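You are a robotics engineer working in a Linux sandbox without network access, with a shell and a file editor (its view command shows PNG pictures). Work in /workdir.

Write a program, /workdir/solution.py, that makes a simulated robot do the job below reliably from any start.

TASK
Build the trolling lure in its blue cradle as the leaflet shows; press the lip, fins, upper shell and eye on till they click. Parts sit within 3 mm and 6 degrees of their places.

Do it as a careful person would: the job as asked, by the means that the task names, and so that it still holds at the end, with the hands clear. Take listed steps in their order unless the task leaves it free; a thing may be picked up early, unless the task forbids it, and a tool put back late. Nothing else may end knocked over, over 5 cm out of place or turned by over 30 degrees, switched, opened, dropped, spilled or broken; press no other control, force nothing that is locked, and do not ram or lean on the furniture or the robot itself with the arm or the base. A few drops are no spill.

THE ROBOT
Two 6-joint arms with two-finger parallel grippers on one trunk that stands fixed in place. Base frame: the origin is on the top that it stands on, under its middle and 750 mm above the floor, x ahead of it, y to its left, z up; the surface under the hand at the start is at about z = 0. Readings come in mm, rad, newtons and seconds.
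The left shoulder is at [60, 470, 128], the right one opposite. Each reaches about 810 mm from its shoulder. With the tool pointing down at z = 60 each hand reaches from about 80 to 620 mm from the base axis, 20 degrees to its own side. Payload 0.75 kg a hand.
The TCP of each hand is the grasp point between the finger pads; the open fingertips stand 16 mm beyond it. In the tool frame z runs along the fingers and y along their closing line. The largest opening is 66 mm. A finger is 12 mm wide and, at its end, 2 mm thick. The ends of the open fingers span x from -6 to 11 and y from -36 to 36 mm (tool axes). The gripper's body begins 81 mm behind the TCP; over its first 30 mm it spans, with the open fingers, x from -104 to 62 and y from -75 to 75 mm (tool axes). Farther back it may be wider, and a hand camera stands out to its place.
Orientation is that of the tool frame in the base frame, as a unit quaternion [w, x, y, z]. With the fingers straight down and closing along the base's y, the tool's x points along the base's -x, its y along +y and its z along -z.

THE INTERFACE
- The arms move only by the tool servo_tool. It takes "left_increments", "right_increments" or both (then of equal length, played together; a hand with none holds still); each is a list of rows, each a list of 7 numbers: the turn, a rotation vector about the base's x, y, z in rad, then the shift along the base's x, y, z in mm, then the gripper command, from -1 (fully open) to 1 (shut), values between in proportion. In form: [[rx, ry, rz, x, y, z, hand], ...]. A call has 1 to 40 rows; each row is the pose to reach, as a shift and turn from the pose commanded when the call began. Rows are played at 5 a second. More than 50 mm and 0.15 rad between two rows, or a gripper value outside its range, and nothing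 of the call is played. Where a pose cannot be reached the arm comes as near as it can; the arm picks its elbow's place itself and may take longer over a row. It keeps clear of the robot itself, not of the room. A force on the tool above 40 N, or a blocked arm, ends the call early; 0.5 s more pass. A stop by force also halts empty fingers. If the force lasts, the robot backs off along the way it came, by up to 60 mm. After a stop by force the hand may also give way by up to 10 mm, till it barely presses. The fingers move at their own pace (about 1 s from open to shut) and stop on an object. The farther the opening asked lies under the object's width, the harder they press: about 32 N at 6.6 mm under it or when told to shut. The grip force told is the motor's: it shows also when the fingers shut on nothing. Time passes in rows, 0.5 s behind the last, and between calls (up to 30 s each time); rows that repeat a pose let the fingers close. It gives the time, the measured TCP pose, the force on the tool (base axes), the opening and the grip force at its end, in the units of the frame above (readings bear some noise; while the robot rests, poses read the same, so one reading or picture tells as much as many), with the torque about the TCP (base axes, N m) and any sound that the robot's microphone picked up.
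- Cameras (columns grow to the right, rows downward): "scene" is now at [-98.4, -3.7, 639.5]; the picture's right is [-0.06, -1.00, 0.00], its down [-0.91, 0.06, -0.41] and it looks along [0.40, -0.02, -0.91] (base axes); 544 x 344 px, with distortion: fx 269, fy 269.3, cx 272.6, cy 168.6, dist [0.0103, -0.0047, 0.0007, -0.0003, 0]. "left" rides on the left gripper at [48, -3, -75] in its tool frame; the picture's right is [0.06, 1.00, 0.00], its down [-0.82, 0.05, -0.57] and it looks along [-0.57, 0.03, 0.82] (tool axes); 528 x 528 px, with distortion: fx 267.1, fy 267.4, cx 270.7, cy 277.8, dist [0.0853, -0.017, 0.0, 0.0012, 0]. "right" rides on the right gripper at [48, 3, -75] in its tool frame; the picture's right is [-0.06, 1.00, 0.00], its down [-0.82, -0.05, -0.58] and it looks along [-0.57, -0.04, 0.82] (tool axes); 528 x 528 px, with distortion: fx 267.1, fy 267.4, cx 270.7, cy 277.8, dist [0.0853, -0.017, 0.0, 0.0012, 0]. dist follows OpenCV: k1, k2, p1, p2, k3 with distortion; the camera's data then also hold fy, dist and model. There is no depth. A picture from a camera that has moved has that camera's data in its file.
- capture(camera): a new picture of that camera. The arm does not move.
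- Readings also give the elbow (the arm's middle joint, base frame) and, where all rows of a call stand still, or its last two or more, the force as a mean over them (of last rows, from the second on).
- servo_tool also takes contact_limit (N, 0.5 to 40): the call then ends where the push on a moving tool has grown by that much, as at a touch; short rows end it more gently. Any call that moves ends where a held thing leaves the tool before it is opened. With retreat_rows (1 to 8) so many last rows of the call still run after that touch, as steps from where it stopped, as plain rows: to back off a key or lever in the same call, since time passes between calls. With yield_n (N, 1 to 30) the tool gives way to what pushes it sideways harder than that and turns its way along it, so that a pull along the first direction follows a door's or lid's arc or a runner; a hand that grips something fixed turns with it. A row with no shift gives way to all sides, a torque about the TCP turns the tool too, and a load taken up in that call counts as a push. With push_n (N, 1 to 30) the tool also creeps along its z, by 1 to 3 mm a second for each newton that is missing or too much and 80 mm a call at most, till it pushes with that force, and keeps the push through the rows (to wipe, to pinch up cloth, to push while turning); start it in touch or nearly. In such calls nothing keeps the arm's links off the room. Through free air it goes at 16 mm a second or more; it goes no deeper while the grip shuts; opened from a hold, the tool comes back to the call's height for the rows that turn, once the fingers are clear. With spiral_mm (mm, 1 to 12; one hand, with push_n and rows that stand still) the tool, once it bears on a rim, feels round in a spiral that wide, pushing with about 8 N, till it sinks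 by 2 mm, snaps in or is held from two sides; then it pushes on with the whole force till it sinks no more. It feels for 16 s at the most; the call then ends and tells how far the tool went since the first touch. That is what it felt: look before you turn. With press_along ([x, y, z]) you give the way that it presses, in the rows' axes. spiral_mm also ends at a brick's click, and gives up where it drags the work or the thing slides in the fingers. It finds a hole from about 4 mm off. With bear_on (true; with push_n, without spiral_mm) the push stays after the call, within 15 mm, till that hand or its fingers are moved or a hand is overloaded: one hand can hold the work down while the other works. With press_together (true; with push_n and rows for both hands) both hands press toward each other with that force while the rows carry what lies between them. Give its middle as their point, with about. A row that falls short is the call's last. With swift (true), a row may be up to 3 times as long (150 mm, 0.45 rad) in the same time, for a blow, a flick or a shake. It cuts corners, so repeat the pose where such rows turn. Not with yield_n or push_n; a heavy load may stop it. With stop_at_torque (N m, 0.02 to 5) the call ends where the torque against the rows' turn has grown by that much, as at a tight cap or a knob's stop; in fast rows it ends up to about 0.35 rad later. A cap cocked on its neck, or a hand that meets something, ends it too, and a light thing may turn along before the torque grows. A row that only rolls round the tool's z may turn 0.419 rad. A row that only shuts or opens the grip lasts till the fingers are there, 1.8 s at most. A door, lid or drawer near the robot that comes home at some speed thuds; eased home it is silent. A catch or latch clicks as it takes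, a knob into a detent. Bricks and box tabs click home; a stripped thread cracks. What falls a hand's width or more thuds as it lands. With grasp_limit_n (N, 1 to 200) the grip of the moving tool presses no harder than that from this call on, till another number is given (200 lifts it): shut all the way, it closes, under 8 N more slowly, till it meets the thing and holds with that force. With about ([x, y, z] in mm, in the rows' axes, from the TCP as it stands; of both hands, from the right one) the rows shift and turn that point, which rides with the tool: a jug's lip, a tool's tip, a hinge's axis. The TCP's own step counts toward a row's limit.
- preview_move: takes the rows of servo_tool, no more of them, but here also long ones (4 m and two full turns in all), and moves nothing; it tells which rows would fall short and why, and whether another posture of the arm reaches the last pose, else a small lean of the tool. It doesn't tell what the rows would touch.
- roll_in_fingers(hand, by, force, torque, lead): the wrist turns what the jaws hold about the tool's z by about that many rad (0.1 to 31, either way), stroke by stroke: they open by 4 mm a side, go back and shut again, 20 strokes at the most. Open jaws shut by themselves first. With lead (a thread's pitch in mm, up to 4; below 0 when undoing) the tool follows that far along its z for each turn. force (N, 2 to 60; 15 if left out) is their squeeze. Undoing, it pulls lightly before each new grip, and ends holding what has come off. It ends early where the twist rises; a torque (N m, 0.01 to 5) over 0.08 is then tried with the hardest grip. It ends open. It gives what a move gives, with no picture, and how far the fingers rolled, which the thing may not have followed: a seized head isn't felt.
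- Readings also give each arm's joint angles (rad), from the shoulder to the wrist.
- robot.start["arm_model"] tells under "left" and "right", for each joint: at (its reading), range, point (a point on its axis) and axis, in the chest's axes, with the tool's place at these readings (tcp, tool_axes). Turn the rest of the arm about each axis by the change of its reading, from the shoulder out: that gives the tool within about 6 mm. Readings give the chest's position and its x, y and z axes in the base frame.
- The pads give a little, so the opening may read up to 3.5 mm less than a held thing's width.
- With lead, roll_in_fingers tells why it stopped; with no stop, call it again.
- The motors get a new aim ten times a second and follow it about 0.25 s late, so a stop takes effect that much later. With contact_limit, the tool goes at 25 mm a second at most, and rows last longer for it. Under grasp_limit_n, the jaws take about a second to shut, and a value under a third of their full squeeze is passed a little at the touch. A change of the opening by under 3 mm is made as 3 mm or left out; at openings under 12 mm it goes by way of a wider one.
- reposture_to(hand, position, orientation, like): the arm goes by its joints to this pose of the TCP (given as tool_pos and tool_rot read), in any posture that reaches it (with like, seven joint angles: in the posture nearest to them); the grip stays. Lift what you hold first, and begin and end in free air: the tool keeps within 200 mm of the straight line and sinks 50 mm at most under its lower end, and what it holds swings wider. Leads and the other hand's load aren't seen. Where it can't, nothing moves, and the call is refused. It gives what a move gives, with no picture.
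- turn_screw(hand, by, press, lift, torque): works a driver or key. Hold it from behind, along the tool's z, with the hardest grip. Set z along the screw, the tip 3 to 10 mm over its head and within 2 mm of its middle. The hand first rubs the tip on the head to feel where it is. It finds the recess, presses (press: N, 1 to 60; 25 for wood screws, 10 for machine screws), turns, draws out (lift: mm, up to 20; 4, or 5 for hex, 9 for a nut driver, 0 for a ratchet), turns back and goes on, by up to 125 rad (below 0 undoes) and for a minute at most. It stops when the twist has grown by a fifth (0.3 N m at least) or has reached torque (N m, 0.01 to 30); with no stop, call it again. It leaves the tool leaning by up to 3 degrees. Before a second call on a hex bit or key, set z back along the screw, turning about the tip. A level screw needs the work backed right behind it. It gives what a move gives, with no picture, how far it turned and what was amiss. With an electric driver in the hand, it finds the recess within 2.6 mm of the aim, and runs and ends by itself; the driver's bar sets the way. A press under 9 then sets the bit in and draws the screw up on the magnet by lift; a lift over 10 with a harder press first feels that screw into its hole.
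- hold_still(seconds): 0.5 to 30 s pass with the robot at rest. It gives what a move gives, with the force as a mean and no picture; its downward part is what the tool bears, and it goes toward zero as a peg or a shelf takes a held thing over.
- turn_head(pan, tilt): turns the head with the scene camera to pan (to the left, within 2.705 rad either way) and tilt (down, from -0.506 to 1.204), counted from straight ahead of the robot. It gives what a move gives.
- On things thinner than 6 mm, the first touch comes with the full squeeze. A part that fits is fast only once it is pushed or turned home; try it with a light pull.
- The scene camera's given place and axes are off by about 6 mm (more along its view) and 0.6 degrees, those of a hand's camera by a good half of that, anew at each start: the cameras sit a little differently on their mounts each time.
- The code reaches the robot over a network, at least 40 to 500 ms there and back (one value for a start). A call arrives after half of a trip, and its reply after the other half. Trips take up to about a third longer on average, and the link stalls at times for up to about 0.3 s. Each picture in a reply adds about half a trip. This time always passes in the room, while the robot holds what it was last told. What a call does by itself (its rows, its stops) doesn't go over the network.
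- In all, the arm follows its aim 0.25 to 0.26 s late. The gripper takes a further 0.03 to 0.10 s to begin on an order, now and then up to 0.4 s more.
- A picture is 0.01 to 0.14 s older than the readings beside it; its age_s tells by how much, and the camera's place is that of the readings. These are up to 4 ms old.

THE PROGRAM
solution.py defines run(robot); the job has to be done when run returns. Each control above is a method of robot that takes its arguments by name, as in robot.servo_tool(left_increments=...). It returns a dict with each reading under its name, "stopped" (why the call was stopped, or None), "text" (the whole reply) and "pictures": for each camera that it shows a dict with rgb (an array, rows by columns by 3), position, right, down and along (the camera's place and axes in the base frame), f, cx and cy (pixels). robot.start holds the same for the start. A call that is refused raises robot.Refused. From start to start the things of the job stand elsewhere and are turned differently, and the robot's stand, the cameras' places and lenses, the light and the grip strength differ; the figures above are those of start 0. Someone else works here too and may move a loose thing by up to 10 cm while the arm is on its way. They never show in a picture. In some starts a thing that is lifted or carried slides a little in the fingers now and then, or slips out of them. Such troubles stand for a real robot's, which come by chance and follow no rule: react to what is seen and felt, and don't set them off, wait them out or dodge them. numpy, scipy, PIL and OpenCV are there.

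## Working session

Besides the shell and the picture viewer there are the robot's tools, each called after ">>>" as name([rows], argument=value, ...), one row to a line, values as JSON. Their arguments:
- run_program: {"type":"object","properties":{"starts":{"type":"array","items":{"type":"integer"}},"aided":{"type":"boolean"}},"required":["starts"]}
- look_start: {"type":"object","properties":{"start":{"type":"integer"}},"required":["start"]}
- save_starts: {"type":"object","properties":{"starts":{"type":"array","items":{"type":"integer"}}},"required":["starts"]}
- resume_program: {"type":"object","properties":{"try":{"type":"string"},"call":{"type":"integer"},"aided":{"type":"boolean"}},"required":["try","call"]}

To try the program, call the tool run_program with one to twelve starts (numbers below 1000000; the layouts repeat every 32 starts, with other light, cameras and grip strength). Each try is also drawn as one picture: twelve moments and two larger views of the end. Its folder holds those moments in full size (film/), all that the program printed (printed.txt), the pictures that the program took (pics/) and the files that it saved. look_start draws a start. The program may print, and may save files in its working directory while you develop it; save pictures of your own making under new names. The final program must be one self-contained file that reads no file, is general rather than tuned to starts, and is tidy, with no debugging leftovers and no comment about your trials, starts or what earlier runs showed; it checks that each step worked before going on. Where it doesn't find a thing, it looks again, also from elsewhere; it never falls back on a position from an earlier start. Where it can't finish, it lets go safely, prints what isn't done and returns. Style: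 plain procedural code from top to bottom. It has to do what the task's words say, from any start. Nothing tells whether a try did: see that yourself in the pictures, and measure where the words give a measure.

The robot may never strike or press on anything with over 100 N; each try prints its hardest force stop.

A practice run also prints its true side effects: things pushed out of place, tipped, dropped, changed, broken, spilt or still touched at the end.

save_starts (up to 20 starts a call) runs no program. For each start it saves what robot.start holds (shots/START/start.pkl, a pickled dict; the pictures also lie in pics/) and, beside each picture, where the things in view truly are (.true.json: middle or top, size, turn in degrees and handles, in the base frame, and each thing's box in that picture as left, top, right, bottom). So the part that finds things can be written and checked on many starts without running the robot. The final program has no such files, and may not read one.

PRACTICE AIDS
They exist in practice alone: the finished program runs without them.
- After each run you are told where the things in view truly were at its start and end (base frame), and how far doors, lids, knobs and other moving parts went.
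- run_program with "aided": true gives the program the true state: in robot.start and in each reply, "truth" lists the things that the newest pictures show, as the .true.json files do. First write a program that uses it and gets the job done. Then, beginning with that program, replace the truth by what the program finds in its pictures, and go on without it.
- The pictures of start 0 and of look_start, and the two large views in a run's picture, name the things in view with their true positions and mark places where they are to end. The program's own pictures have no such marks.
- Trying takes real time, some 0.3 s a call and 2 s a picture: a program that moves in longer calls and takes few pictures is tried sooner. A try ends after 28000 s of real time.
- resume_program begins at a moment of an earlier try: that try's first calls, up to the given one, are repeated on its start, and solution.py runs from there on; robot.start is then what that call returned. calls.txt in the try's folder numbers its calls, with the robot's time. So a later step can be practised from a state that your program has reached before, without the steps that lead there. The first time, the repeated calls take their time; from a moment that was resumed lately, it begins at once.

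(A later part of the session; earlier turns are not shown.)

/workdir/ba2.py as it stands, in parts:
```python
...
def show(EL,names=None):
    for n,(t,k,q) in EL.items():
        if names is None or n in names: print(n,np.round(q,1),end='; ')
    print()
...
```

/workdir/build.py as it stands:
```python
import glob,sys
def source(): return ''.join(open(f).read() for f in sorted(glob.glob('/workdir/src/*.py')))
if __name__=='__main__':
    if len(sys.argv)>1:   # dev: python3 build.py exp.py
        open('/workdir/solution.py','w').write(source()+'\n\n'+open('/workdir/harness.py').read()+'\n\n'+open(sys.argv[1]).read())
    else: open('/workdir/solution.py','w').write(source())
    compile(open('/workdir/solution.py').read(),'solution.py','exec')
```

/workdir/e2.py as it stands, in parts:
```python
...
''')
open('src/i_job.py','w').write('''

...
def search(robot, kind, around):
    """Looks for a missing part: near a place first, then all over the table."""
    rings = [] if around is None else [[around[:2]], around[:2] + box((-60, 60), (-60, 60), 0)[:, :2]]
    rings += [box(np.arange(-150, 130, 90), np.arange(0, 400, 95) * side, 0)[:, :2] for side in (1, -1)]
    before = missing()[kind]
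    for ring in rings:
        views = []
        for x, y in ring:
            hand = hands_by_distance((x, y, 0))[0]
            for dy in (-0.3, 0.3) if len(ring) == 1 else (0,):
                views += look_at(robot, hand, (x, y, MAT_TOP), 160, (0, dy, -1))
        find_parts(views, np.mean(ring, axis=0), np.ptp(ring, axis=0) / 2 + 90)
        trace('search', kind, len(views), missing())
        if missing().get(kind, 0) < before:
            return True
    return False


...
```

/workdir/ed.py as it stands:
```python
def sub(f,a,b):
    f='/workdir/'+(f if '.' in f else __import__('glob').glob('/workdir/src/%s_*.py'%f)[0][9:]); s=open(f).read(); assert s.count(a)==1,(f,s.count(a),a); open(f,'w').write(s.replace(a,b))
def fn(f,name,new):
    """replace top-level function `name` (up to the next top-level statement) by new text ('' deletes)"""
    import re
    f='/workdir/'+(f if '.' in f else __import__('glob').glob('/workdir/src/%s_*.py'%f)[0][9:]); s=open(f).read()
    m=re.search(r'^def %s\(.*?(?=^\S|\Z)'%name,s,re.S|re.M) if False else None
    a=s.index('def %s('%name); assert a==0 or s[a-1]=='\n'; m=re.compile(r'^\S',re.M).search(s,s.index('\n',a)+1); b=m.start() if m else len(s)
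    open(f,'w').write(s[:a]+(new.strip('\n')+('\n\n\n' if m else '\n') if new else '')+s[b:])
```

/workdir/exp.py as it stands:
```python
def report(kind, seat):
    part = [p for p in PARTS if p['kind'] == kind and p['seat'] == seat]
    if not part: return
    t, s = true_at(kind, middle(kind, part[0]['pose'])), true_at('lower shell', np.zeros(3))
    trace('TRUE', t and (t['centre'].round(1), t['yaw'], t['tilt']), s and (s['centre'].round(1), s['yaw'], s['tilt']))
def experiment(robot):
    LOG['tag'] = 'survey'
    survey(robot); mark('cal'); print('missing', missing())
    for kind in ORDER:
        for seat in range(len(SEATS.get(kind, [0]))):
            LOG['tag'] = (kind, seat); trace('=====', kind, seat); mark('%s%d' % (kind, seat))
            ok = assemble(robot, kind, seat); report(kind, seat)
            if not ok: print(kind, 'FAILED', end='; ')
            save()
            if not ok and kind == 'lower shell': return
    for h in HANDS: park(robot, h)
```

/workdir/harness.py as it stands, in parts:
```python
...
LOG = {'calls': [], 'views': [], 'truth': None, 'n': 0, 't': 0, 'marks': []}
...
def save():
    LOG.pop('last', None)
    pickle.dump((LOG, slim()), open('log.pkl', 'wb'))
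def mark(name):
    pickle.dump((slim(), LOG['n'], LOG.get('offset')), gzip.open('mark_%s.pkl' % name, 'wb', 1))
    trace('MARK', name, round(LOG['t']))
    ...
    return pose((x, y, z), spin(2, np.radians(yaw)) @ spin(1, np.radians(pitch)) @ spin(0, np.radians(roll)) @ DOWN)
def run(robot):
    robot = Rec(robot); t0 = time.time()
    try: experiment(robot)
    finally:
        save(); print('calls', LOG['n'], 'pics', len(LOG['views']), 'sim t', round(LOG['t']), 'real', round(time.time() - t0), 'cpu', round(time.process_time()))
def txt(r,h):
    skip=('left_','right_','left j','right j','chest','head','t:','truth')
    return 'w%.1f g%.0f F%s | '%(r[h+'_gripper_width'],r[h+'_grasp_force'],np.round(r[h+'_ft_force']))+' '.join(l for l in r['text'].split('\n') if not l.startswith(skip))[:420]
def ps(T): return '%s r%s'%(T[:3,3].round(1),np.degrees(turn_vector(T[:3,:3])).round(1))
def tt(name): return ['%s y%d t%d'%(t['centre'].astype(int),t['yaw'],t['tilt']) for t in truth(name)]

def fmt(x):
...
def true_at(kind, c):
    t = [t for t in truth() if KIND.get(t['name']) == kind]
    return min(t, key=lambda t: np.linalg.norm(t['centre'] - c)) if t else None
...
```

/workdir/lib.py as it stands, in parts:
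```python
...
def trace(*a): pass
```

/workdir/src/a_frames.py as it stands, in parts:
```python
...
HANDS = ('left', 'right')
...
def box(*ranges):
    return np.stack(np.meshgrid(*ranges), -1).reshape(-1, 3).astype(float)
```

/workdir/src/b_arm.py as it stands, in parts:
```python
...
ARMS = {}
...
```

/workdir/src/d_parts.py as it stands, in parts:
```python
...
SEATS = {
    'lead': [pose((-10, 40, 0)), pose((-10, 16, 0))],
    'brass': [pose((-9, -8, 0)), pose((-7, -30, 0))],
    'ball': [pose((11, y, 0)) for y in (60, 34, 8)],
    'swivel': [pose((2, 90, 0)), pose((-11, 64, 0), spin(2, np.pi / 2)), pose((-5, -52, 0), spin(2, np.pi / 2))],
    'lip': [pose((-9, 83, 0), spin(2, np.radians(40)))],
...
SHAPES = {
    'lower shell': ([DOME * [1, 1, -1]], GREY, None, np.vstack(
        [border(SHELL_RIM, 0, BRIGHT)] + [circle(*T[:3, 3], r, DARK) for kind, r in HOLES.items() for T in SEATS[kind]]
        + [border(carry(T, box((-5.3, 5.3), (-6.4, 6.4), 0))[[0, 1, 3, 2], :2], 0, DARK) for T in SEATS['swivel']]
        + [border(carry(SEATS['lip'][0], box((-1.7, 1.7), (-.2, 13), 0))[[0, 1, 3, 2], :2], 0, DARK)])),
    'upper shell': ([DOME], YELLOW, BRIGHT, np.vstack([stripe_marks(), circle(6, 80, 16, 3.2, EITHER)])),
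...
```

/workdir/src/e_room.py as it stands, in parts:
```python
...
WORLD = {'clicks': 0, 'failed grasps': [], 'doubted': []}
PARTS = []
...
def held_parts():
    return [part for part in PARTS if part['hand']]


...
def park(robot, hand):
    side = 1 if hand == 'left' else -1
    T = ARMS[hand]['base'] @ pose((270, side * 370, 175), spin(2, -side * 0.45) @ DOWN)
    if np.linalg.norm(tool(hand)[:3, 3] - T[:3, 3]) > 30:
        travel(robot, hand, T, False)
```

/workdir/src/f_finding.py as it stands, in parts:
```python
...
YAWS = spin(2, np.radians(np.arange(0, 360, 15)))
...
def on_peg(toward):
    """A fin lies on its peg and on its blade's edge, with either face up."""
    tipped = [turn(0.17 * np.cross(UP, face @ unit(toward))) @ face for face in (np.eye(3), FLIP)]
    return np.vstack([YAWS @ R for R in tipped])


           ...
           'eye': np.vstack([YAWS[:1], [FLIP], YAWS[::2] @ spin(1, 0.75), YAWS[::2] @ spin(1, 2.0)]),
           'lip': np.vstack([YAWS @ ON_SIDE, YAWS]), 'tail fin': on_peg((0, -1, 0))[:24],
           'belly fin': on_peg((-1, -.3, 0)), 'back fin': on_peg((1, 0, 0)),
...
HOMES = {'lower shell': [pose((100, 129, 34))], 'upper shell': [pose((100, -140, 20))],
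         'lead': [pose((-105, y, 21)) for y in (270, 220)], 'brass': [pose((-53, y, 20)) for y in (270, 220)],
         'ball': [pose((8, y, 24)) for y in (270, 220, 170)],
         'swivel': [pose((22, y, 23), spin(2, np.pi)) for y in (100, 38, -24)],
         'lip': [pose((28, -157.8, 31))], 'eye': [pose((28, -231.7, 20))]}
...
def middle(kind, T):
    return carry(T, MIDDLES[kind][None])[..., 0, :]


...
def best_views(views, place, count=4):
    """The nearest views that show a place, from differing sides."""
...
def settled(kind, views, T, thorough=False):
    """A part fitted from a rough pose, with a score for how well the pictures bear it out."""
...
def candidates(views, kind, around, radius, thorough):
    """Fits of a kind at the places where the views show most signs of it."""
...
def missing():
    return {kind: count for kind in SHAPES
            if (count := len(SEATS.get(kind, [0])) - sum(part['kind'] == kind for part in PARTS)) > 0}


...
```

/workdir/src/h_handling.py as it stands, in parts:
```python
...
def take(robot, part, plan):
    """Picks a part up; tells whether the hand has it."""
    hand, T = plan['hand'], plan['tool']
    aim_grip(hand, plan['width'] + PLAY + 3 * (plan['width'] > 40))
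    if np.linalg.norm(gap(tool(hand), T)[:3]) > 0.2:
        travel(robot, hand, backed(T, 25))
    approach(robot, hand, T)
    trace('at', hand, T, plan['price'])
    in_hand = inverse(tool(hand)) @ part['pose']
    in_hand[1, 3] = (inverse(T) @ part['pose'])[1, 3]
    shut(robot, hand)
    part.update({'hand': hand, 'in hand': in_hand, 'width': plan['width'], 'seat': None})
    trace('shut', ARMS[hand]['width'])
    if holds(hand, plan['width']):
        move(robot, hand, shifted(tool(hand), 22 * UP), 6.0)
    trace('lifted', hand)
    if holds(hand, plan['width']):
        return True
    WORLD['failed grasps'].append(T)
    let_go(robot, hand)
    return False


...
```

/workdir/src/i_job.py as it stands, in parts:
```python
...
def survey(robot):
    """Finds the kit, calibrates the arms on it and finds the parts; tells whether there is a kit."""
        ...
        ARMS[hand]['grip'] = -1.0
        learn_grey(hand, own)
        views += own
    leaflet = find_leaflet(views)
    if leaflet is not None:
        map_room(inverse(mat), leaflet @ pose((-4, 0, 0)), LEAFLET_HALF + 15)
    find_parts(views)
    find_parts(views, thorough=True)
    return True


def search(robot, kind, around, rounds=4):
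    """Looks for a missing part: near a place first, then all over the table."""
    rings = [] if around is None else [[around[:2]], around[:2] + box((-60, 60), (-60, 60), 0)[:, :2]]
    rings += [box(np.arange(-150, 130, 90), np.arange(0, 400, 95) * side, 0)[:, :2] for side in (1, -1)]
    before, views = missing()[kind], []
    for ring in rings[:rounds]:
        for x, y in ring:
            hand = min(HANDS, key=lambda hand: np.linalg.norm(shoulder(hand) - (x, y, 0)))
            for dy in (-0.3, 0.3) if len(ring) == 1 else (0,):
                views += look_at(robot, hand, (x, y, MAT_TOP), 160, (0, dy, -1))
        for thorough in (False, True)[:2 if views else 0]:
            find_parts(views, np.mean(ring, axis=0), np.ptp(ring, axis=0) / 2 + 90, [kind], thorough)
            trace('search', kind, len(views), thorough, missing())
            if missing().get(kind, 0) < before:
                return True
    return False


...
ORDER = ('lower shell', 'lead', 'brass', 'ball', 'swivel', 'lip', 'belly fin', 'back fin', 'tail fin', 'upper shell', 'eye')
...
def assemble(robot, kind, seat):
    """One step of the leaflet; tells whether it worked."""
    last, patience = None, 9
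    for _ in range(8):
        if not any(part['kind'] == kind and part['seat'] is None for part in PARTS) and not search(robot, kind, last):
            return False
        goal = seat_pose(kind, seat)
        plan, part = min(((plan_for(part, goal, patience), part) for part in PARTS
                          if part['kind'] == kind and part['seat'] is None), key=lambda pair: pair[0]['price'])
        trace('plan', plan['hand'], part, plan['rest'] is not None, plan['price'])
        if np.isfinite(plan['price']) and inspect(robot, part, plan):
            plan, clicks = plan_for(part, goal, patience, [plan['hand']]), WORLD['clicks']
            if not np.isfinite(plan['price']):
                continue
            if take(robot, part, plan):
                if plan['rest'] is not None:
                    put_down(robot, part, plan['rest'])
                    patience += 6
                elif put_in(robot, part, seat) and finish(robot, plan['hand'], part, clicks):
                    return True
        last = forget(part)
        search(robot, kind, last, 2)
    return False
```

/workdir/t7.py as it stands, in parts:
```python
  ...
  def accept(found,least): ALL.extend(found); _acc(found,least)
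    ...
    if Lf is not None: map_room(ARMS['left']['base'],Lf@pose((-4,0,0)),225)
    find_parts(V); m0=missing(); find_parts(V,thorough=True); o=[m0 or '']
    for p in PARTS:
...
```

```bash
cd /workdir; python3 - <<'E'
exec(open('ed.py').read())
sub('f',"    return np.vstack([YAWS @ R for R in tipped])\n","    return np.vstack([YAWS] + [YAWS @ R for R in tipped])\n")
sub('f','"""A fin lies on its peg and on its blade\'s edge, with either face up."""','"""A fin lies level on its holders, or on its peg and its blade\'s edge with either face up."""')
sub('f',"on_peg((0, -1, 0))[:24]","on_peg((0, -1, 0))[:48]")
fn('f','find_parts','''
def find_parts(views, around=(0, 0), radius=(250, 480), wanted=SHAPES, thorough=False, least=1.0):
    """Adds to the known parts those of the missing ones that these views show."""
    accept([settled(kind, best_views(views, middle(kind, T)), T) for kind in missing() for T in HOMES.get(kind, [])
            if kind in wanted and (np.abs(T[:2, 3] - around) < radius).all()], 1.3)
    for kinds in (('lower shell', 'upper shell'), ('tail fin', 'belly fin', 'back fin', 'eye', 'brass'),
                  ('lip', 'swivel'), ('ball', 'lead')):
        accept([part for kind in kinds if kind in missing() and kind in wanted for way in {thorough, thorough or 'fin' in kind}
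                for part in candidates(views, kind, around, radius, way)], least)
''')
sub('i',"""                return True
    return False


# ---------------------------------------------------------------- the job""","""                return True
    if rounds >= len(rings):
        find_parts(views, wanted=[kind], least=0.7)
    return missing().get(kind, 0) < before


# ---------------------------------------------------------------- the job""")
sub('i',"""    rings = [] if around is None else [[around[:2]], around[:2] + box((-60, 60), (-60, 60), 0)[:, :2]]
""","""    rings = [] if around is None else [[around[:2]], around[:2] + box((-60, 60), (-60, 60), 0)[:, :2]]
""")
sub('i',"def search(robot, kind, around, rounds=4):","def search(robot, kind, around, widely=True):")
sub('i',"for side in (1, -1)]\n    before, views","for side in (1, -1) if widely]\n    before, views")
sub('i',"for ring in rings[:rounds]:","for ring in rings:")
sub('i',"if rounds >= len(rings):","if widely:")
sub('i',"search(robot, kind, last, 2)","search(robot, kind, last, False)")
sub('h',"""    WORLD['failed grasps'].append(T)
""","""    WORLD['failed grasps'].append(T)
    WORLD['doubted'] += [(part['kind'], middle(part['kind'], T @ in_hand))] * (gripped < 1)
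""")
sub('h',"""    trace('shut', ARMS[hand]['width'])
""","""    gripped = ARMS[hand]['width']
    trace('shut', gripped)
""")
open('src/i_job.py','a').write('''

def run(robot):
    steps = [(kind, seat) for kind in ORDER for seat in range(len(SEATS.get(kind, [0])))]
    if survey(robot):
        while steps and assemble(robot, *steps[0]):
            steps.pop(0)
        for hand in HANDS:
            park(robot, hand)
    print('Not done: ' + ', '.join(kind for kind, _ in steps) if steps else 'The lure is built.')
''')
open('exp.py','w').write('''import traceback
def report(kind, seat):
    part = [p for p in PARTS if p['kind'] == kind and p['seat'] == seat]
    if not part or not LOG['truth']: return
    t, s = true_at(kind, middle(kind, part[0]['pose'])), true_at('lower shell', np.zeros(3))
    trace('TRUE', t and (t['centre'].round(1), t['yaw'], t['tilt']), s and (s['centre'].round(1), s['yaw'], s['tilt']))
def steps(robot, first=('lower shell', 0), last=None):
    todo = [(kind, seat) for kind in ORDER for seat in range(len(SEATS.get(kind, [0])))]
    for kind, seat in todo[todo.index(first):todo.index(last) + 1 if last else None]:
        LOG['tag'] = (kind, seat); trace('=====', kind, seat); mark('%s%d' % (kind, seat))
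        try: ok = assemble(robot, kind, seat); report(kind, seat)
        except Exception as e:
            ok = False; open('errors.txt', 'a').write(traceback.format_exc()); print('EXC', repr(e)[:60], end='; ')
            for p in held_parts(): p['hand'] = None
        if not ok: print(kind, 'FAILED', end='; ')
        save()
        if not ok and kind == 'lower shell': return
    for h in HANDS: park(robot, h)
def experiment(robot):
    LOG['tag'] = 'survey'
    survey(robot); mark('cal'); print('missing', missing())
    steps(robot)
''')
E
python3 build.py exp.py; python3 t7.py "[45]"; df -h /workdir | tail -1; du -sh runs; free -m
```

```text
45 43s [177 -66]  eye76 bel72 tai70 bac66 bra58 bra56 lip76 bal78/1.8 bal77/1.8 bal71/1.4 lea48 lea45  | next
/dev/vda        252G  4.3G   77G   6% /
2.7G	runs
               total        used        free      shared  buff/cache   available
Mem:            3984         325        3419          13         472        3658
Swap:              0           0           0
```

>>> run_program(starts=[32,33,34,35,36,37,38,39,40,41,43,45], aided=true)

```text
start 32: the program ran to its end; ended at 1679 s after 1057 calls; force stops 0; side effects: none; picture: runs/023_start32/film.png
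truly, at the start (base frame, mm): lower lure shell middle [318.0, 79.0, 24.0], turned -90.0 degrees; lead ballast weight middle [79.0, 189.0, 21.0], turned -161.0 degrees; lead ballast weight middle [77.0, 232.0, 21.0], turned 12.0 degrees; brass ballast weight middle [266.0, 190.0, 20.0], turned 122.0 degrees; brass ballast weight middle [257.0, 248.0, 20.0], turned -20.0 degrees; rattle ball middle [246.0, 99.0, 16.0], turned -28.0 degrees; rattle ball middle [275.0, -48.0, 16.0], turned -9.0 degrees; hook swivel middle [240.0, 38.0, 23.0], turned -90.0 degrees; hook swivel middle [240.0, -24.0, 23.0], turned -90.0 degrees; hook swivel middle [240.0, -86.0, 23.0], turned -90.0 degrees; diving lip middle [205.0, -220.0, 26.0], turned 158.0 degrees; tail fin middle [74.0, -274.0, 12.0], turned 28.0 degrees; back fin middle [239.0, -281.0, 22.0], turned -172.0 degrees; belly fin middle [52.0, -129.0, 4.0], turned 143.0 degrees; upper lure shell middle [318.0, -190.0, 30.0], turned -90.0 degrees; lure eye middle [193.0, -399.0, 7.0], turned 156.0 degrees
truly, at the end (base frame, mm): lower lure shell middle [146.0, -49.0, 34.0], turned -90.0 degrees; hook swivel middle [149.0, 53.0, 44.0], turned 90.0 degrees; diving lip middle [121.0, 53.0, 44.0], turned -90.0 degrees; tail fin middle [146.0, -163.0, 44.0], turned -90.0 degrees; back fin middle [174.0, -75.0, 44.0], turned -89.0 degrees; belly fin middle [200.0, -231.0, 24.0], turned -95.0 degrees; upper lure shell middle [146.0, -49.0, 55.0], turned -90.0 degrees; lure eye middle [152.0, 31.0, 63.0], turned -145.0 degrees; steel parts dish middle [479.0, 550.0, 21.0], turned 90.0 degrees; lure work board middle [218.0, -50.0, 15.0], turned -90.0 degrees; leaflet middle [488.0, -50.0, 133.0], turned -90.0 degrees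; paint box middle [299.0, -740.0, 8.0], turned -175.0 degrees; lure cradle middle [146.0, -47.0, 26.0], turned -90.0 degrees; tall glass middle [501.0, -751.0, 75.0], turned 90.0 degrees
missing {}
belly fin FAILED; calls 1057 pics 226 sim t 1678 real 2099 cpu 174

start 33: the program ran to its end; ended at 1861 s after 1117 calls; force stops 0; side effects: none; picture: runs/023_start33/film.png
truly, at the start (base frame, mm): lower lure shell middle [318.0, 179.0, 24.0], turned -90.0 degrees; lead ballast weight middle [160.0, 295.0, 21.0], turned 25.0 degrees; lead ballast weight middle [357.0, 308.0, 21.0], turned 18.0 degrees; brass ballast weight middle [316.0, 320.0, 20.0], turned -152.0 degrees; brass ballast weight middle [159.0, 238.0, 20.0], turned 2.0 degrees; rattle ball middle [257.0, 349.0, 16.0], turned -132.0 degrees; rattle ball middle [370.0, 185.0, 6.0], turned 178.0 degrees; rattle ball middle [230.0, 191.0, 16.0], turned 136.0 degrees; hook swivel middle [240.0, 138.0, 23.0], turned -90.0 degrees; hook swivel middle [240.0, 76.0, 23.0], turned -90.0 degrees; hook swivel middle [240.0, 14.0, 23.0], turned -90.0 degrees; diving lip middle [208.0, -107.0, 26.0], turned 103.0 degrees; tail fin middle [113.0, -207.0, 24.0], turned -90.0 degrees; back fin middle [202.0, -185.0, 19.0], turned -104.0 degrees; belly fin middle [96.0, -145.0, 14.0], turned 48.0 degrees; upper lure shell middle [318.0, -90.0, 30.0], turned -90.0 degrees
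truly, at the end (base frame, mm): lower lure shell middle [146.0, 51.0, 34.0], turned -90.0 degrees; hook swivel middle [123.0, 116.0, 44.0], turned -180.0 degrees; hook swivel middle [148.0, 153.0, 44.0], turned 90.0 degrees; diving lip middle [121.0, 153.0, 44.0], turned -90.0 degrees; tail fin middle [146.0, -63.0, 44.0], turned -90.0 degrees; back fin middle [174.0, 24.0, 44.0], turned -89.0 degrees; belly fin middle [127.0, -30.0, 44.0], turned -90.0 degrees; upper lure shell middle [146.0, 51.0, 54.0], turned -90.0 degrees; lure eye middle [151.0, 131.0, 62.0], turned 27.0 degrees; paint box middle [299.0, -640.0, 8.0], turned -175.0 degrees; leaflet middle [494.0, 89.0, 133.0], turned -89.0 degrees; lure work board middle [218.0, 50.0, 15.0], turned -90.0 degrees; lure cradle middle [146.0, 53.0, 26.0], turned -90.0 degrees; steel parts dish middle [479.0, 650.0, 21.0], turned 90.0 degrees; tall glass middle [501.0, -651.0, 75.0], turned 90.0 degrees
missing {'brass': 1}
calls 1117 pics 267 sim t 1861 real 2129 cpu 203

start 34: the program ran to its end; ended at 1916 s after 1148 calls; force stops 0; side effects: none; picture: runs/023_start34/film.png
truly, at the start (base frame, mm): lower lure shell middle [318.0, 129.0, 24.0], turned -90.0 degrees; lead ballast weight middle [86.0, 285.0, 21.0], turned -32.0 degrees; lead ballast weight middle [191.0, 165.0, 21.0], turned 180.0 degrees; brass ballast weight middle [149.0, 322.0, 10.0], turned 98.0 degrees; brass ballast weight middle [131.0, 280.0, 20.0], turned -166.0 degrees; rattle ball middle [266.0, 328.0, 6.0], turned -143.0 degrees; rattle ball middle [268.0, 201.0, 16.0], turned -90.0 degrees; rattle ball middle [212.0, 100.0, 16.0], turned 168.0 degrees; hook swivel middle [240.0, 88.0, 23.0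], turned -90.0 degrees; hook swivel middle [240.0, 26.0, 23.0], turned -90.0 degrees; hook swivel middle [240.0, -36.0, 23.0], turned -90.0 degrees; diving lip middle [246.0, -133.0, 31.0], turned -130.0 degrees; tail fin middle [53.0, -229.0, 9.0], turned -10.0 degrees; back fin middle [195.0, -262.0, 24.0], turned -173.0 degrees; belly fin middle [170.0, -158.0, 14.0], turned -79.0 degrees; upper lure shell middle [318.0, -140.0, 30.0], turned -90.0 degrees
truly, at the end (base frame, mm): lower lure shell middle [146.0, 2.0, 34.0], turned -90.0 degrees; hook swivel middle [148.0, 104.0, 44.0], turned 90.0 degrees; hook swivel middle [124.0, 66.0, 44.0], turned 179.0 degrees; diving lip middle [121.0, 104.0, 44.0], turned -92.0 degrees; tail fin middle [53.0, -229.0, 9.0], turned -10.0 degrees; back fin middle [174.0, -25.0, 44.0], turned -90.0 degrees; belly fin middle [127.0, -79.0, 44.0], turned -91.0 degrees; upper lure shell middle [146.0, 2.0, 54.0], turned -90.0 degrees; lure eye middle [152.0, 82.0, 62.0], turned -94.0 degrees; paint box middle [299.0, -690.0, 8.0], turned -175.0 degrees; leaflet middle [494.0, 95.0, 133.0], turned -89.0 degrees; steel parts dish middle [479.0, 600.0, 21.0], turned 90.0 degrees; lure work board middle [218.0, 0.0, 15.0], turned -90.0 degrees; lure cradle middle [146.0, 3.0, 26.0], turned -90.0 degrees; tall glass middle [501.0, -701.0, 75.0], turned 90.0 degrees
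missing {}
tail fin FAILED; calls 1148 pics 304 sim t 1916 real 2232 cpu 224

start 35: the program ran to its end; ended at 1769 s after 1117 calls; force stops 0; side effects: none; picture: runs/023_start35/film.png
truly, at the start (base frame, mm): lower lure shell middle [418.0, 129.0, 24.0], turned -90.0 degrees; lead ballast weight middle [239.0, 266.0, 21.0], turned -90.0 degrees; lead ballast weight middle [166.0, 194.0, 11.0], turned 41.0 degrees; brass ballast weight middle [353.0, 268.0, 20.0], turned 116.0 degrees; brass ballast weight middle [194.0, 236.0, 20.0], turned -23.0 degrees; rattle ball middle [326.0, 220.0, 24.0], turned -90.0 degrees; rattle ball middle [349.0, 169.0, 16.0], turned -19.0 degrees; hook swivel middle [340.0, 88.0, 23.0], turned -90.0 degrees; hook swivel middle [340.0, 26.0, 23.0], turned -90.0 degrees; hook swivel middle [340.0, -36.0, 23.0], turned -90.0 degrees; diving lip middle [346.0, -133.0, 31.0], turned -130.0 degrees; tail fin middle [221.0, -272.0, 24.0], turned 144.0 degrees; back fin middle [312.0, -307.0, 14.0], turned 81.0 degrees; belly fin middle [164.0, -141.0, 9.0], turned -128.0 degrees; upper lure shell middle [418.0, -140.0, 30.0], turned -90.0 degrees; lure eye middle [399.0, -277.0, 17.0], turned 70.0 degrees
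truly, at the end (base frame, mm): lower lure shell middle [246.0, 2.0, 34.0], turned -90.0 degrees; lead ballast weight middle [94.0, 61.0, 7.0], turned 131.0 degrees; hook swivel middle [223.0, 66.0, 44.0], turned -180.0 degrees; hook swivel middle [248.0, 103.0, 44.0], turned 90.0 degrees; diving lip middle [221.0, 104.0, 44.0], turned -90.0 degrees; tail fin middle [246.0, -112.0, 44.0], turned -89.0 degrees; back fin middle [274.0, -25.0, 44.0], turned -89.0 degrees; belly fin middle [227.0, -79.0, 44.0], turned -91.0 degrees; upper lure shell middle [246.0, 2.0, 54.0], turned -90.0 degrees; lure eye middle [251.0, 82.0, 62.0], turned -2.0 degrees; paint box middle [399.0, -690.0, 8.0], turned -175.0 degrees; lure cradle middle [246.0, 3.0, 26.0], turned -90.0 degrees; steel parts dish middle [579.0, 600.0, 21.0], turned 90.0 degrees; lure work board middle [318.0, 0.0, 15.0], turned -90.0 degrees
missing {}
calls 1117 pics 226 sim t 1768 real 2234 cpu 124

start 36: the program ran to its end; ended at 1733 s after 979 calls; force stops 0; side effects: none; picture: runs/023_start36/film.png
truly, at the start (base frame, mm): lower lure shell middle [318.0, 129.0, 24.0], turned -90.0 degrees; lead ballast weight middle [300.0, 257.0, 21.0], turned 109.0 degrees; lead ballast weight middle [138.0, 299.0, 21.0], turned -150.0 degrees; brass ballast weight middle [197.0, 195.0, 20.0], turned 141.0 degrees; brass ballast weight middle [81.0, 162.0, 20.0], turned -64.0 degrees; rattle ball middle [270.0, 148.0, 16.0], turned -160.0 degrees; rattle ball middle [371.0, -59.0, 6.0], turned -145.0 degrees; hook swivel middle [240.0, 88.0, 23.0], turned -90.0 degrees; hook swivel middle [240.0, 26.0, 23.0], turned -90.0 degrees; hook swivel middle [240.0, -36.0, 23.0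], turned -90.0 degrees; diving lip middle [246.0, -133.0, 31.0], turned -130.0 degrees; tail fin middle [137.0, -259.0, 14.0], turned -82.0 degrees; back fin middle [237.0, -316.0, 9.0], turned -174.0 degrees; belly fin middle [66.0, -97.0, 9.0], turned -144.0 degrees; upper lure shell middle [318.0, -140.0, 30.0], turned -90.0 degrees; lure eye middle [308.0, -289.0, 17.0], turned -43.0 degrees
truly, at the end (base frame, mm): lower lure shell middle [146.0, 2.0, 34.0], turned -90.0 degrees; hook swivel middle [148.0, 104.0, 44.0], turned 90.0 degrees; hook swivel middle [124.0, 66.0, 44.0], turned -179.0 degrees; diving lip middle [121.0, 104.0, 44.0], turned -90.0 degrees; tail fin middle [146.0, -112.0, 44.0], turned -90.0 degrees; back fin middle [174.0, -25.0, 44.0], turned -89.0 degrees; belly fin middle [127.0, -79.0, 44.0], turned -91.0 degrees; upper lure shell middle [146.0, 2.0, 54.0], turned -90.0 degrees; lure eye middle [151.0, 82.0, 62.0], turned 14.0 degrees; paint box middle [299.0, -690.0, 8.0], turned -175.0 degrees; steel parts dish middle [479.0, 600.0, 21.0], turned 90.0 degrees; leaflet middle [490.0, 42.0, 133.0], turned -89.0 degrees; lure work board middle [218.0, 1.0, 15.0], turned -90.0 degrees; lure cradle middle [146.0, 4.0, 26.0], turned -90.0 degrees; tall glass middle [501.0, -701.0, 75.0], turned 90.0 degrees
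missing {}
calls 979 pics 226 sim t 1733 real 2122 cpu 126

start 37: the program ran to its end; ended at 2232 s after 1222 calls; force stops 0; side effects: none; picture: runs/023_start37/film.png
truly, at the start (base frame, mm): lower lure shell middle [318.0, 179.0, 24.0], turned -90.0 degrees; lead ballast weight middle [65.0, 103.0, 11.0], turned -116.0 degrees; lead ballast weight middle [117.0, 211.0, 21.0], turned 63.0 degrees; brass ballast weight middle [96.0, 306.0, 20.0], turned 59.0 degrees; brass ballast weight middle [78.0, 24.0, 20.0], turned -99.0 degrees; rattle ball middle [370.0, 277.0, 6.0], turned -43.0 degrees; hook swivel middle [240.0, 138.0, 23.0], turned -90.0 degrees; hook swivel middle [240.0, 76.0, 23.0], turned -90.0 degrees; hook swivel middle [240.0, 14.0, 23.0], turned -90.0 degrees; diving lip middle [246.0, -83.0, 31.0], turned -130.0 degrees; tail fin middle [66.0, -146.0, 10.0], turned 52.0 degrees; back fin middle [191.0, -281.0, 7.0], turned -63.0 degrees; belly fin middle [172.0, -174.0, 14.0], turned 115.0 degrees; upper lure shell middle [318.0, -90.0, 30.0], turned -90.0 degrees; lure eye middle [193.0, -96.0, 17.0], turned -141.0 degrees; lure work board middle [218.0, 50.0, 15.0], turned -90.0 degrees
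truly, at the end (base frame, mm): lower lure shell middle [146.0, 51.0, 34.0], turned -90.0 degrees; hook swivel middle [123.0, 115.0, 44.0], turned -180.0 degrees; diving lip middle [121.0, 153.0, 44.0], turned -89.0 degrees; tail fin middle [146.0, -62.0, 44.0], turned -91.0 degrees; back fin middle [174.0, 24.0, 44.0], turned -90.0 degrees; belly fin middle [127.0, -30.0, 44.0], turned -90.0 degrees; upper lure shell middle [146.0, 52.0, 54.0], turned -90.0 degrees; lure eye middle [151.0, 132.0, 62.0], turned -125.0 degrees; paint box middle [299.0, -640.0, 8.0], turned -175.0 degrees; lure work board middle [218.0, 50.0, 15.0], turned -90.0 degrees; lure cradle middle [146.0, 53.0, 26.0], turned -90.0 degrees; tall glass middle [501.0, -651.0, 75.0], turned 90.0 degrees; steel parts dish middle [479.0, 650.0, 21.0], turned 90.0 degrees; leaflet middle [491.0, 40.0, 133.0], turned -88.0 degrees
missing {}
calls 1222 pics 287 sim t 2232 real 2458 cpu 186

start 38: the program ran to its end; ended at 1368 s after 839 calls; force stops 0; side effects: none; picture: runs/023_start38/film.png
truly, at the start (base frame, mm): lower lure shell middle [318.0, 79.0, 24.0], turned -90.0 degrees; lead ballast weight middle [213.0, 236.0, 21.0], turned 3.0 degrees; lead ballast weight middle [182.0, 101.0, 21.0], turned -176.0 degrees; brass ballast weight middle [320.0, 208.0, 20.0], turned -160.0 degrees; rattle ball middle [226.0, 170.0, 24.0], turned -90.0 degrees; rattle ball middle [295.0, -59.0, 16.0], turned 78.0 degrees; hook swivel middle [240.0, 38.0, 23.0], turned -90.0 degrees; hook swivel middle [240.0, -24.0, 23.0], turned -90.0 degrees; hook swivel middle [240.0, -86.0, 23.0], turned -90.0 degrees; diving lip middle [227.0, -227.0, 26.0], turned -15.0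 degrees; tail fin middle [152.0, -252.0, 24.0], turned -75.0 degrees; back fin middle [205.0, -380.0, 4.0], turned 170.0 degrees; belly fin middle [76.0, -238.0, 14.0], turned 151.0 degrees; upper lure shell middle [318.0, -190.0, 30.0], turned -90.0 degrees; leaflet middle [476.0, -92.0, 133.0], turned -90.0 degrees; lure work board middle [218.0, -50.0, 15.0], turned -90.0 degrees
truly, at the end (base frame, mm): lower lure shell middle [146.0, -49.0, 34.0], turned -90.0 degrees; hook swivel middle [129.0, -100.0, 44.0], turned 180.0 degrees; hook swivel middle [123.0, 16.0, 44.0], turned -180.0 degrees; hook swivel middle [148.0, 53.0, 44.0], turned 90.0 degrees; diving lip middle [121.0, 54.0, 44.0], turned -90.0 degrees; tail fin middle [146.0, -162.0, 44.0], turned -90.0 degrees; back fin middle [174.0, -75.0, 44.0], turned -90.0 degrees; belly fin middle [127.0, -130.0, 44.0], turned -91.0 degrees; upper lure shell middle [146.0, -49.0, 55.0], turned -90.0 degrees; lure eye middle [151.0, 31.0, 63.0], turned 107.0 degrees; steel parts dish middle [479.0, 550.0, 21.0], turned 90.0 degrees; leaflet middle [476.0, -92.0, 133.0], turned -90.0 degrees; lure work board middle [218.0, -50.0, 15.0], turned -90.0 degrees; lure cradle middle [146.0, -47.0, 26.0], turned -90.0 degrees; paint box middle [299.0, -740.0, 8.0], turned -175.0 degrees
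missing {}
calls 839 pics 184 sim t 1368 real 1712 cpu 118

start 39: the program ran to its end; ended at 1695 s after 909 calls; force stops 0; side effects: none; picture: runs/023_start39/film.png
truly, at the start (base frame, mm): lower lure shell middle [468.0, 179.0, 24.0], turned -90.0 degrees; lead ballast weight middle [233.0, 255.0, 21.0], turned 38.0 degrees; lead ballast weight middle [421.0, 321.0, 21.0], turned 51.0 degrees; brass ballast weight middle [225.0, 100.0, 20.0], turned -31.0 degrees; brass ballast weight middle [532.0, 287.0, 5.0], turned -91.0 degrees; rattle ball middle [470.0, 321.0, 16.0], turned -44.0 degrees; rattle ball middle [391.0, 240.0, 16.0], turned -169.0 degrees; rattle ball middle [389.0, 185.0, 16.0], turned 31.0 degrees; hook swivel middle [390.0, 138.0, 23.0], turned -90.0 degrees; hook swivel middle [390.0, 76.0, 23.0], turned -90.0 degrees; hook swivel middle [390.0, 14.0, 23.0], turned -90.0 degrees; diving lip middle [348.0, -160.0, 26.0], turned 107.0 degrees; tail fin middle [208.0, -22.0, 9.0], turned -9.0 degrees; back fin middle [467.0, -248.0, 14.0], turned 40.0 degrees; belly fin middle [253.0, -210.0, 23.0], turned 104.0 degrees; upper lure shell middle [468.0, -90.0, 30.0], turned -90.0 degrees
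truly, at the end (base frame, mm): lower lure shell middle [296.0, 51.0, 34.0], turned -90.0 degrees; hook swivel middle [273.0, 115.0, 44.0], turned 180.0 degrees; hook swivel middle [298.0, 153.0, 44.0], turned 90.0 degrees; diving lip middle [383.0, -212.0, 12.0], turned 119.0 degrees; tail fin middle [296.0, -63.0, 44.0], turned -90.0 degrees; back fin middle [324.0, 24.0, 44.0], turned -90.0 degrees; belly fin middle [277.0, -30.0, 44.0], turned -91.0 degrees; upper lure shell middle [296.0, 51.0, 54.0], turned -90.0 degrees; lure eye middle [301.0, 131.0, 62.0], turned -17.0 degrees; lure cradle middle [296.0, 53.0, 26.0], turned -90.0 degrees; paint box middle [449.0, -640.0, 8.0], turned -175.0 degrees; lure work board middle [368.0, 50.0, 15.0], turned -90.0 degrees
missing {}
lip FAILED; calls 909 pics 206 sim t 1695 real 1944 cpu 156

start 40: the program ran to its end; ended at 2074 s after 1049 calls; force stops 0; side effects: none; picture: runs/023_start40/film.png
truly, at the start (base frame, mm): lower lure shell middle [418.0, 29.0, 24.0], turned -90.0 degrees; lead ballast weight middle [177.0, -19.0, 21.0], turned 94.0 degrees; lead ballast weight middle [326.0, 151.0, 21.0], turned -52.0 degrees; brass ballast weight middle [151.0, 174.0, 5.0], turned -88.0 degrees; brass ballast weight middle [304.0, 203.0, 20.0], turned 92.0 degrees; rattle ball middle [294.0, 58.0, 16.0], turned -91.0 degrees; rattle ball middle [346.0, 63.0, 16.0], turned -72.0 degrees; rattle ball middle [364.0, 93.0, 16.0], turned 115.0 degrees; hook swivel middle [340.0, -12.0, 23.0], turned -90.0 degrees; hook swivel middle [340.0, -74.0, 23.0], turned -90.0 degrees; hook swivel middle [340.0, -136.0, 23.0], turned -90.0 degrees; diving lip middle [332.0, -220.0, 29.0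], turned -94.0 degrees; tail fin middle [213.0, -357.0, 24.0], turned -90.0 degrees; back fin middle [305.0, -399.0, 14.0], turned 62.0 degrees; belly fin middle [220.0, -280.0, 14.0], turned 44.0 degrees; upper lure shell middle [418.0, -240.0, 30.0], turned -90.0 degrees
truly, at the end (base frame, mm): lower lure shell middle [247.0, -98.0, 34.0], turned -90.0 degrees; diving lip middle [222.0, 5.0, 44.0], turned -91.0 degrees; tail fin middle [246.0, -211.0, 44.0], turned -91.0 degrees; back fin middle [275.0, -124.0, 44.0], turned -88.0 degrees; belly fin middle [228.0, -179.0, 44.0], turned -91.0 degrees; upper lure shell middle [247.0, -97.0, 54.0], turned -90.0 degrees; lure eye middle [252.0, -17.0, 62.0], turned -30.0 degrees; lure cradle middle [247.0, -96.0, 26.0], turned -90.0 degrees; lure work board middle [319.0, -99.0, 15.0], turned -90.0 degrees; steel parts dish middle [579.0, 500.0, 21.0], turned 90.0 degrees
missing {}
calls 1049 pics 226 sim t 2074 real 2436 cpu 134

start 41: the program ran to its end; ended at 2419 s after 1460 calls; force stops 2, the hardest at 44 N; side effects: none; picture: runs/023_start41/film.png
truly, at the start (base frame, mm): lower lure shell middle [318.0, 179.0, 24.0], turned -90.0 degrees; lead ballast weight middle [129.0, 236.0, 21.0], turned -1.0 degrees; lead ballast weight middle [64.0, 147.0, 11.0], turned 1.0 degrees; brass ballast weight middle [220.0, 370.0, 5.0], turned -1.0 degrees; brass ballast weight middle [133.0, 338.0, 20.0], turned -13.0 degrees; rattle ball middle [320.0, 355.0, 16.0], turned -62.0 degrees; hook swivel middle [240.0, 138.0, 23.0], turned -90.0 degrees; hook swivel middle [240.0, 76.0, 23.0], turned -90.0 degrees; hook swivel middle [240.0, 14.0, 23.0], turned -90.0 degrees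; diving lip middle [223.0, -120.0, 26.0], turned 72.0 degrees; tail fin middle [97.0, -223.0, 19.0], turned 79.0 degrees; back fin middle [208.0, -311.0, 4.0], turned -53.0 degrees; belly fin middle [137.0, -126.0, 14.0], turned 51.0 degrees; upper lure shell middle [318.0, -90.0, 30.0], turned -90.0 degrees; lure eye middle [237.0, -206.0, 17.0], turned 94.0 degrees; leaflet middle [491.0, 14.0, 133.0], turned -89.0 degrees
truly, at the end (base frame, mm): lower lure shell middle [147.0, 50.0, 34.0], turned -90.0 degrees; rattle ball middle [177.0, 104.0, 28.0], turned 98.0 degrees; hook swivel middle [124.0, 115.0, 44.0], turned -180.0 degrees; hook swivel middle [148.0, 152.0, 44.0], turned 91.0 degrees; diving lip middle [121.0, 152.0, 44.0], turned -89.0 degrees; tail fin middle [148.0, -64.0, 44.0], turned -90.0 degrees; back fin middle [175.0, 23.0, 44.0], turned -90.0 degrees; belly fin middle [129.0, -31.0, 44.0], turned -89.0 degrees; upper lure shell middle [147.0, 50.0, 54.0], turned -89.0 degrees; lure eye middle [151.0, 130.0, 62.0], turned -87.0 degrees; paint box middle [299.0, -640.0, 8.0], turned -175.0 degrees; art brush middle [484.0, -637.0, 126.0], turned 140.0 degrees; art brush middle [495.0, -631.0, 126.0], turned 108.0 degrees; art brush middle [479.0, -654.0, 126.0], turned -172.0 degrees; lure work board middle [219.0, 46.0, 15.0], turned -90.0 degrees; lure cradle middle [147.0, 52.0, 26.0], turned -90.0 degrees
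missing {}
calls 1460 pics 300 sim t 2419 real 2834 cpu 156

start 43: the program ran to its end; ended at 1595 s after 978 calls; force stops 0; side effects: none; picture: runs/023_start43/film.png
truly, at the start (base frame, mm): lower lure shell middle [468.0, 29.0, 24.0], turned -90.0 degrees; lead ballast weight middle [455.0, 167.0, 21.0], turned -162.0 degrees; lead ballast weight middle [350.0, 86.0, 21.0], turned -12.0 degrees; brass ballast weight middle [368.0, 227.0, 10.0], turned 32.0 degrees; brass ballast weight middle [375.0, 196.0, 20.0], turned -72.0 degrees; rattle ball middle [376.0, 120.0, 24.0], turned -90.0 degrees; rattle ball middle [395.0, 79.0, 16.0], turned 115.0 degrees; hook swivel middle [390.0, -12.0, 23.0], turned -90.0 degrees; hook swivel middle [390.0, -74.0, 23.0], turned -90.0 degrees; hook swivel middle [390.0, -136.0, 23.0], turned -90.0 degrees; diving lip middle [378.0, -250.0, 26.0], turned -151.0 degrees; tail fin middle [216.0, -275.0, 9.0], turned 78.0 degrees; back fin middle [345.0, -452.0, 4.0], turned -75.0 degrees; belly fin middle [331.0, -311.0, 14.0], turned -42.0 degrees; upper lure shell middle [468.0, -240.0, 30.0], turned -90.0 degrees; lure eye middle [385.0, -371.0, 17.0], turned 50.0 degrees
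truly, at the end (base frame, mm): lower lure shell middle [296.0, -98.0, 34.0], turned -90.0 degrees; lead ballast weight middle [455.0, 167.0, 21.0], turned -162.0 degrees; hook swivel middle [279.0, -151.0, 44.0], turned -180.0 degrees; hook swivel middle [273.0, -35.0, 44.0], turned 179.0 degrees; hook swivel middle [298.0, 3.0, 44.0], turned 90.0 degrees; diving lip middle [271.0, 4.0, 44.0], turned -90.0 degrees; tail fin middle [296.0, -212.0, 44.0], turned -89.0 degrees; back fin middle [324.0, -125.0, 44.0], turned -90.0 degrees; belly fin middle [277.0, -180.0, 44.0], turned -90.0 degrees; upper lure shell middle [296.0, -98.0, 54.0], turned -90.0 degrees; lure eye middle [301.0, -18.0, 62.0], turned 81.0 degrees; lure cradle middle [296.0, -97.0, 26.0], turned -90.0 degrees; lure work board middle [368.0, -100.0, 15.0], turned -90.0 degrees; steel parts dish middle [629.0, 500.0, 21.0], turned 90.0 degrees
missing {}
lead FAILED; calls 978 pics 216 sim t 1594 real 1919 cpu 149

start 45: the program ran to its end; ended at 1725 s after 950 calls; force stops 0; side effects: none; picture: runs/023_start45/film.png
truly, at the start (base frame, mm): lower lure shell middle [368.0, 129.0, 24.0], turned -90.0 degrees; lead ballast weight middle [314.0, 237.0, 21.0], turned -151.0 degrees; lead ballast weight middle [270.0, 250.0, 21.0], turned 74.0 degrees; brass ballast weight middle [272.0, 307.0, 20.0], turned -163.0 degrees; brass ballast weight middle [210.0, 319.0, 10.0], turned 164.0 degrees; rattle ball middle [275.0, 131.0, 16.0], turned -91.0 degrees; rattle ball middle [259.0, 44.0, 16.0], turned -151.0 degrees; hook swivel middle [290.0, 88.0, 23.0], turned -90.0 degrees; hook swivel middle [290.0, 26.0, 23.0], turned -90.0 degrees; hook swivel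 middle [290.0, -36.0, 23.0], turned -90.0 degrees; diving lip middle [278.0, -87.0, 12.0], turned 9.0 degrees; tail fin middle [163.0, -257.0, 24.0], turned -90.0 degrees; back fin middle [238.0, -261.0, 24.0], turned -90.0 degrees; belly fin middle [175.0, -176.0, 14.0], turned -66.0 degrees; upper lure shell middle [368.0, -140.0, 30.0], turned -90.0 degrees; lure eye middle [267.0, -349.0, 7.0], turned -123.0 degrees
truly, at the end (base frame, mm): lower lure shell middle [196.0, 3.0, 34.0], turned -90.0 degrees; hook swivel middle [174.0, 67.0, 44.0], turned -179.0 degrees; hook swivel middle [198.0, 105.0, 44.0], turned 90.0 degrees; diving lip middle [278.0, -86.0, 12.0], turned 9.0 degrees; tail fin middle [196.0, -111.0, 44.0], turned -90.0 degrees; back fin middle [224.0, -24.0, 44.0], turned -90.0 degrees; belly fin middle [177.0, -78.0, 44.0], turned -91.0 degrees; upper lure shell middle [196.0, 3.0, 54.0], turned -90.0 degrees; lure eye middle [201.0, 83.0, 62.0], turned -150.0 degrees; paint box middle [349.0, -690.0, 8.0], turned -175.0 degrees; steel parts dish middle [529.0, 600.0, 21.0], turned 90.0 degrees; lure cradle middle [196.0, 4.0, 26.0], turned -90.0 degrees; lure work board middle [268.0, 0.0, 15.0], turned -90.0 degrees; leaflet middle [538.0, -59.0, 133.0], turned -88.0 degrees
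missing {}
lip FAILED; calls 950 pics 218 sim t 1725 real 2010 cpu 153
```

```bash
cd /workdir
awk '{print $2}' runs/023_start*/trace.txt | sort | uniq -c | sort -rn | head -30 | tr '\n' ' '; echo; for w in rested felt rock poke shut press seat low lure unclicked watch; do grep -m1 " $w" runs/023_start37/trace.txt | cut -c1-170; done; cat runs/023*/errors.txt 2>/dev/null | head
```

```text
    778 lure     592 miss     592 held     375 press     281 plan     252 confirm     229 shut     229 lifted     229 at     222 watch     216 low     216 MARK     204 =====     203 seat     199 TRUE     195 rested     137 search     102 reply      72 rock      31 felt      16 poke       6 reseat       2 unclicked 
72 rested [-0. 0. 0.1] r[ 0. -0.1 -0. ] 0.86 0.86
1048 felt [-0.04 1.98 1.02] [1.2 1.4 1.5]
105 rock [-71.7 11.9 36.55] [ 1.2 -1.1 9.2]
717 poke [-0.14 0.14 1.16] [ 0.3 -4.2 8.7]
87 shut 51.90
653 press 12 [-84.47 88.83 45.33] [-2. 4. 11.]
181 seat [-0.3 0.1 -0. ] r[ 0.4 -1.3 -0.1] 0.63 1.00
68 ===== lower shell 0
114 lure [-71.9 2.5 43.9] r[-0.1 -0.1 0. ] 0.81
91 watch right 14855 239 [-0.06 0.82 -0.57] 0.16
```

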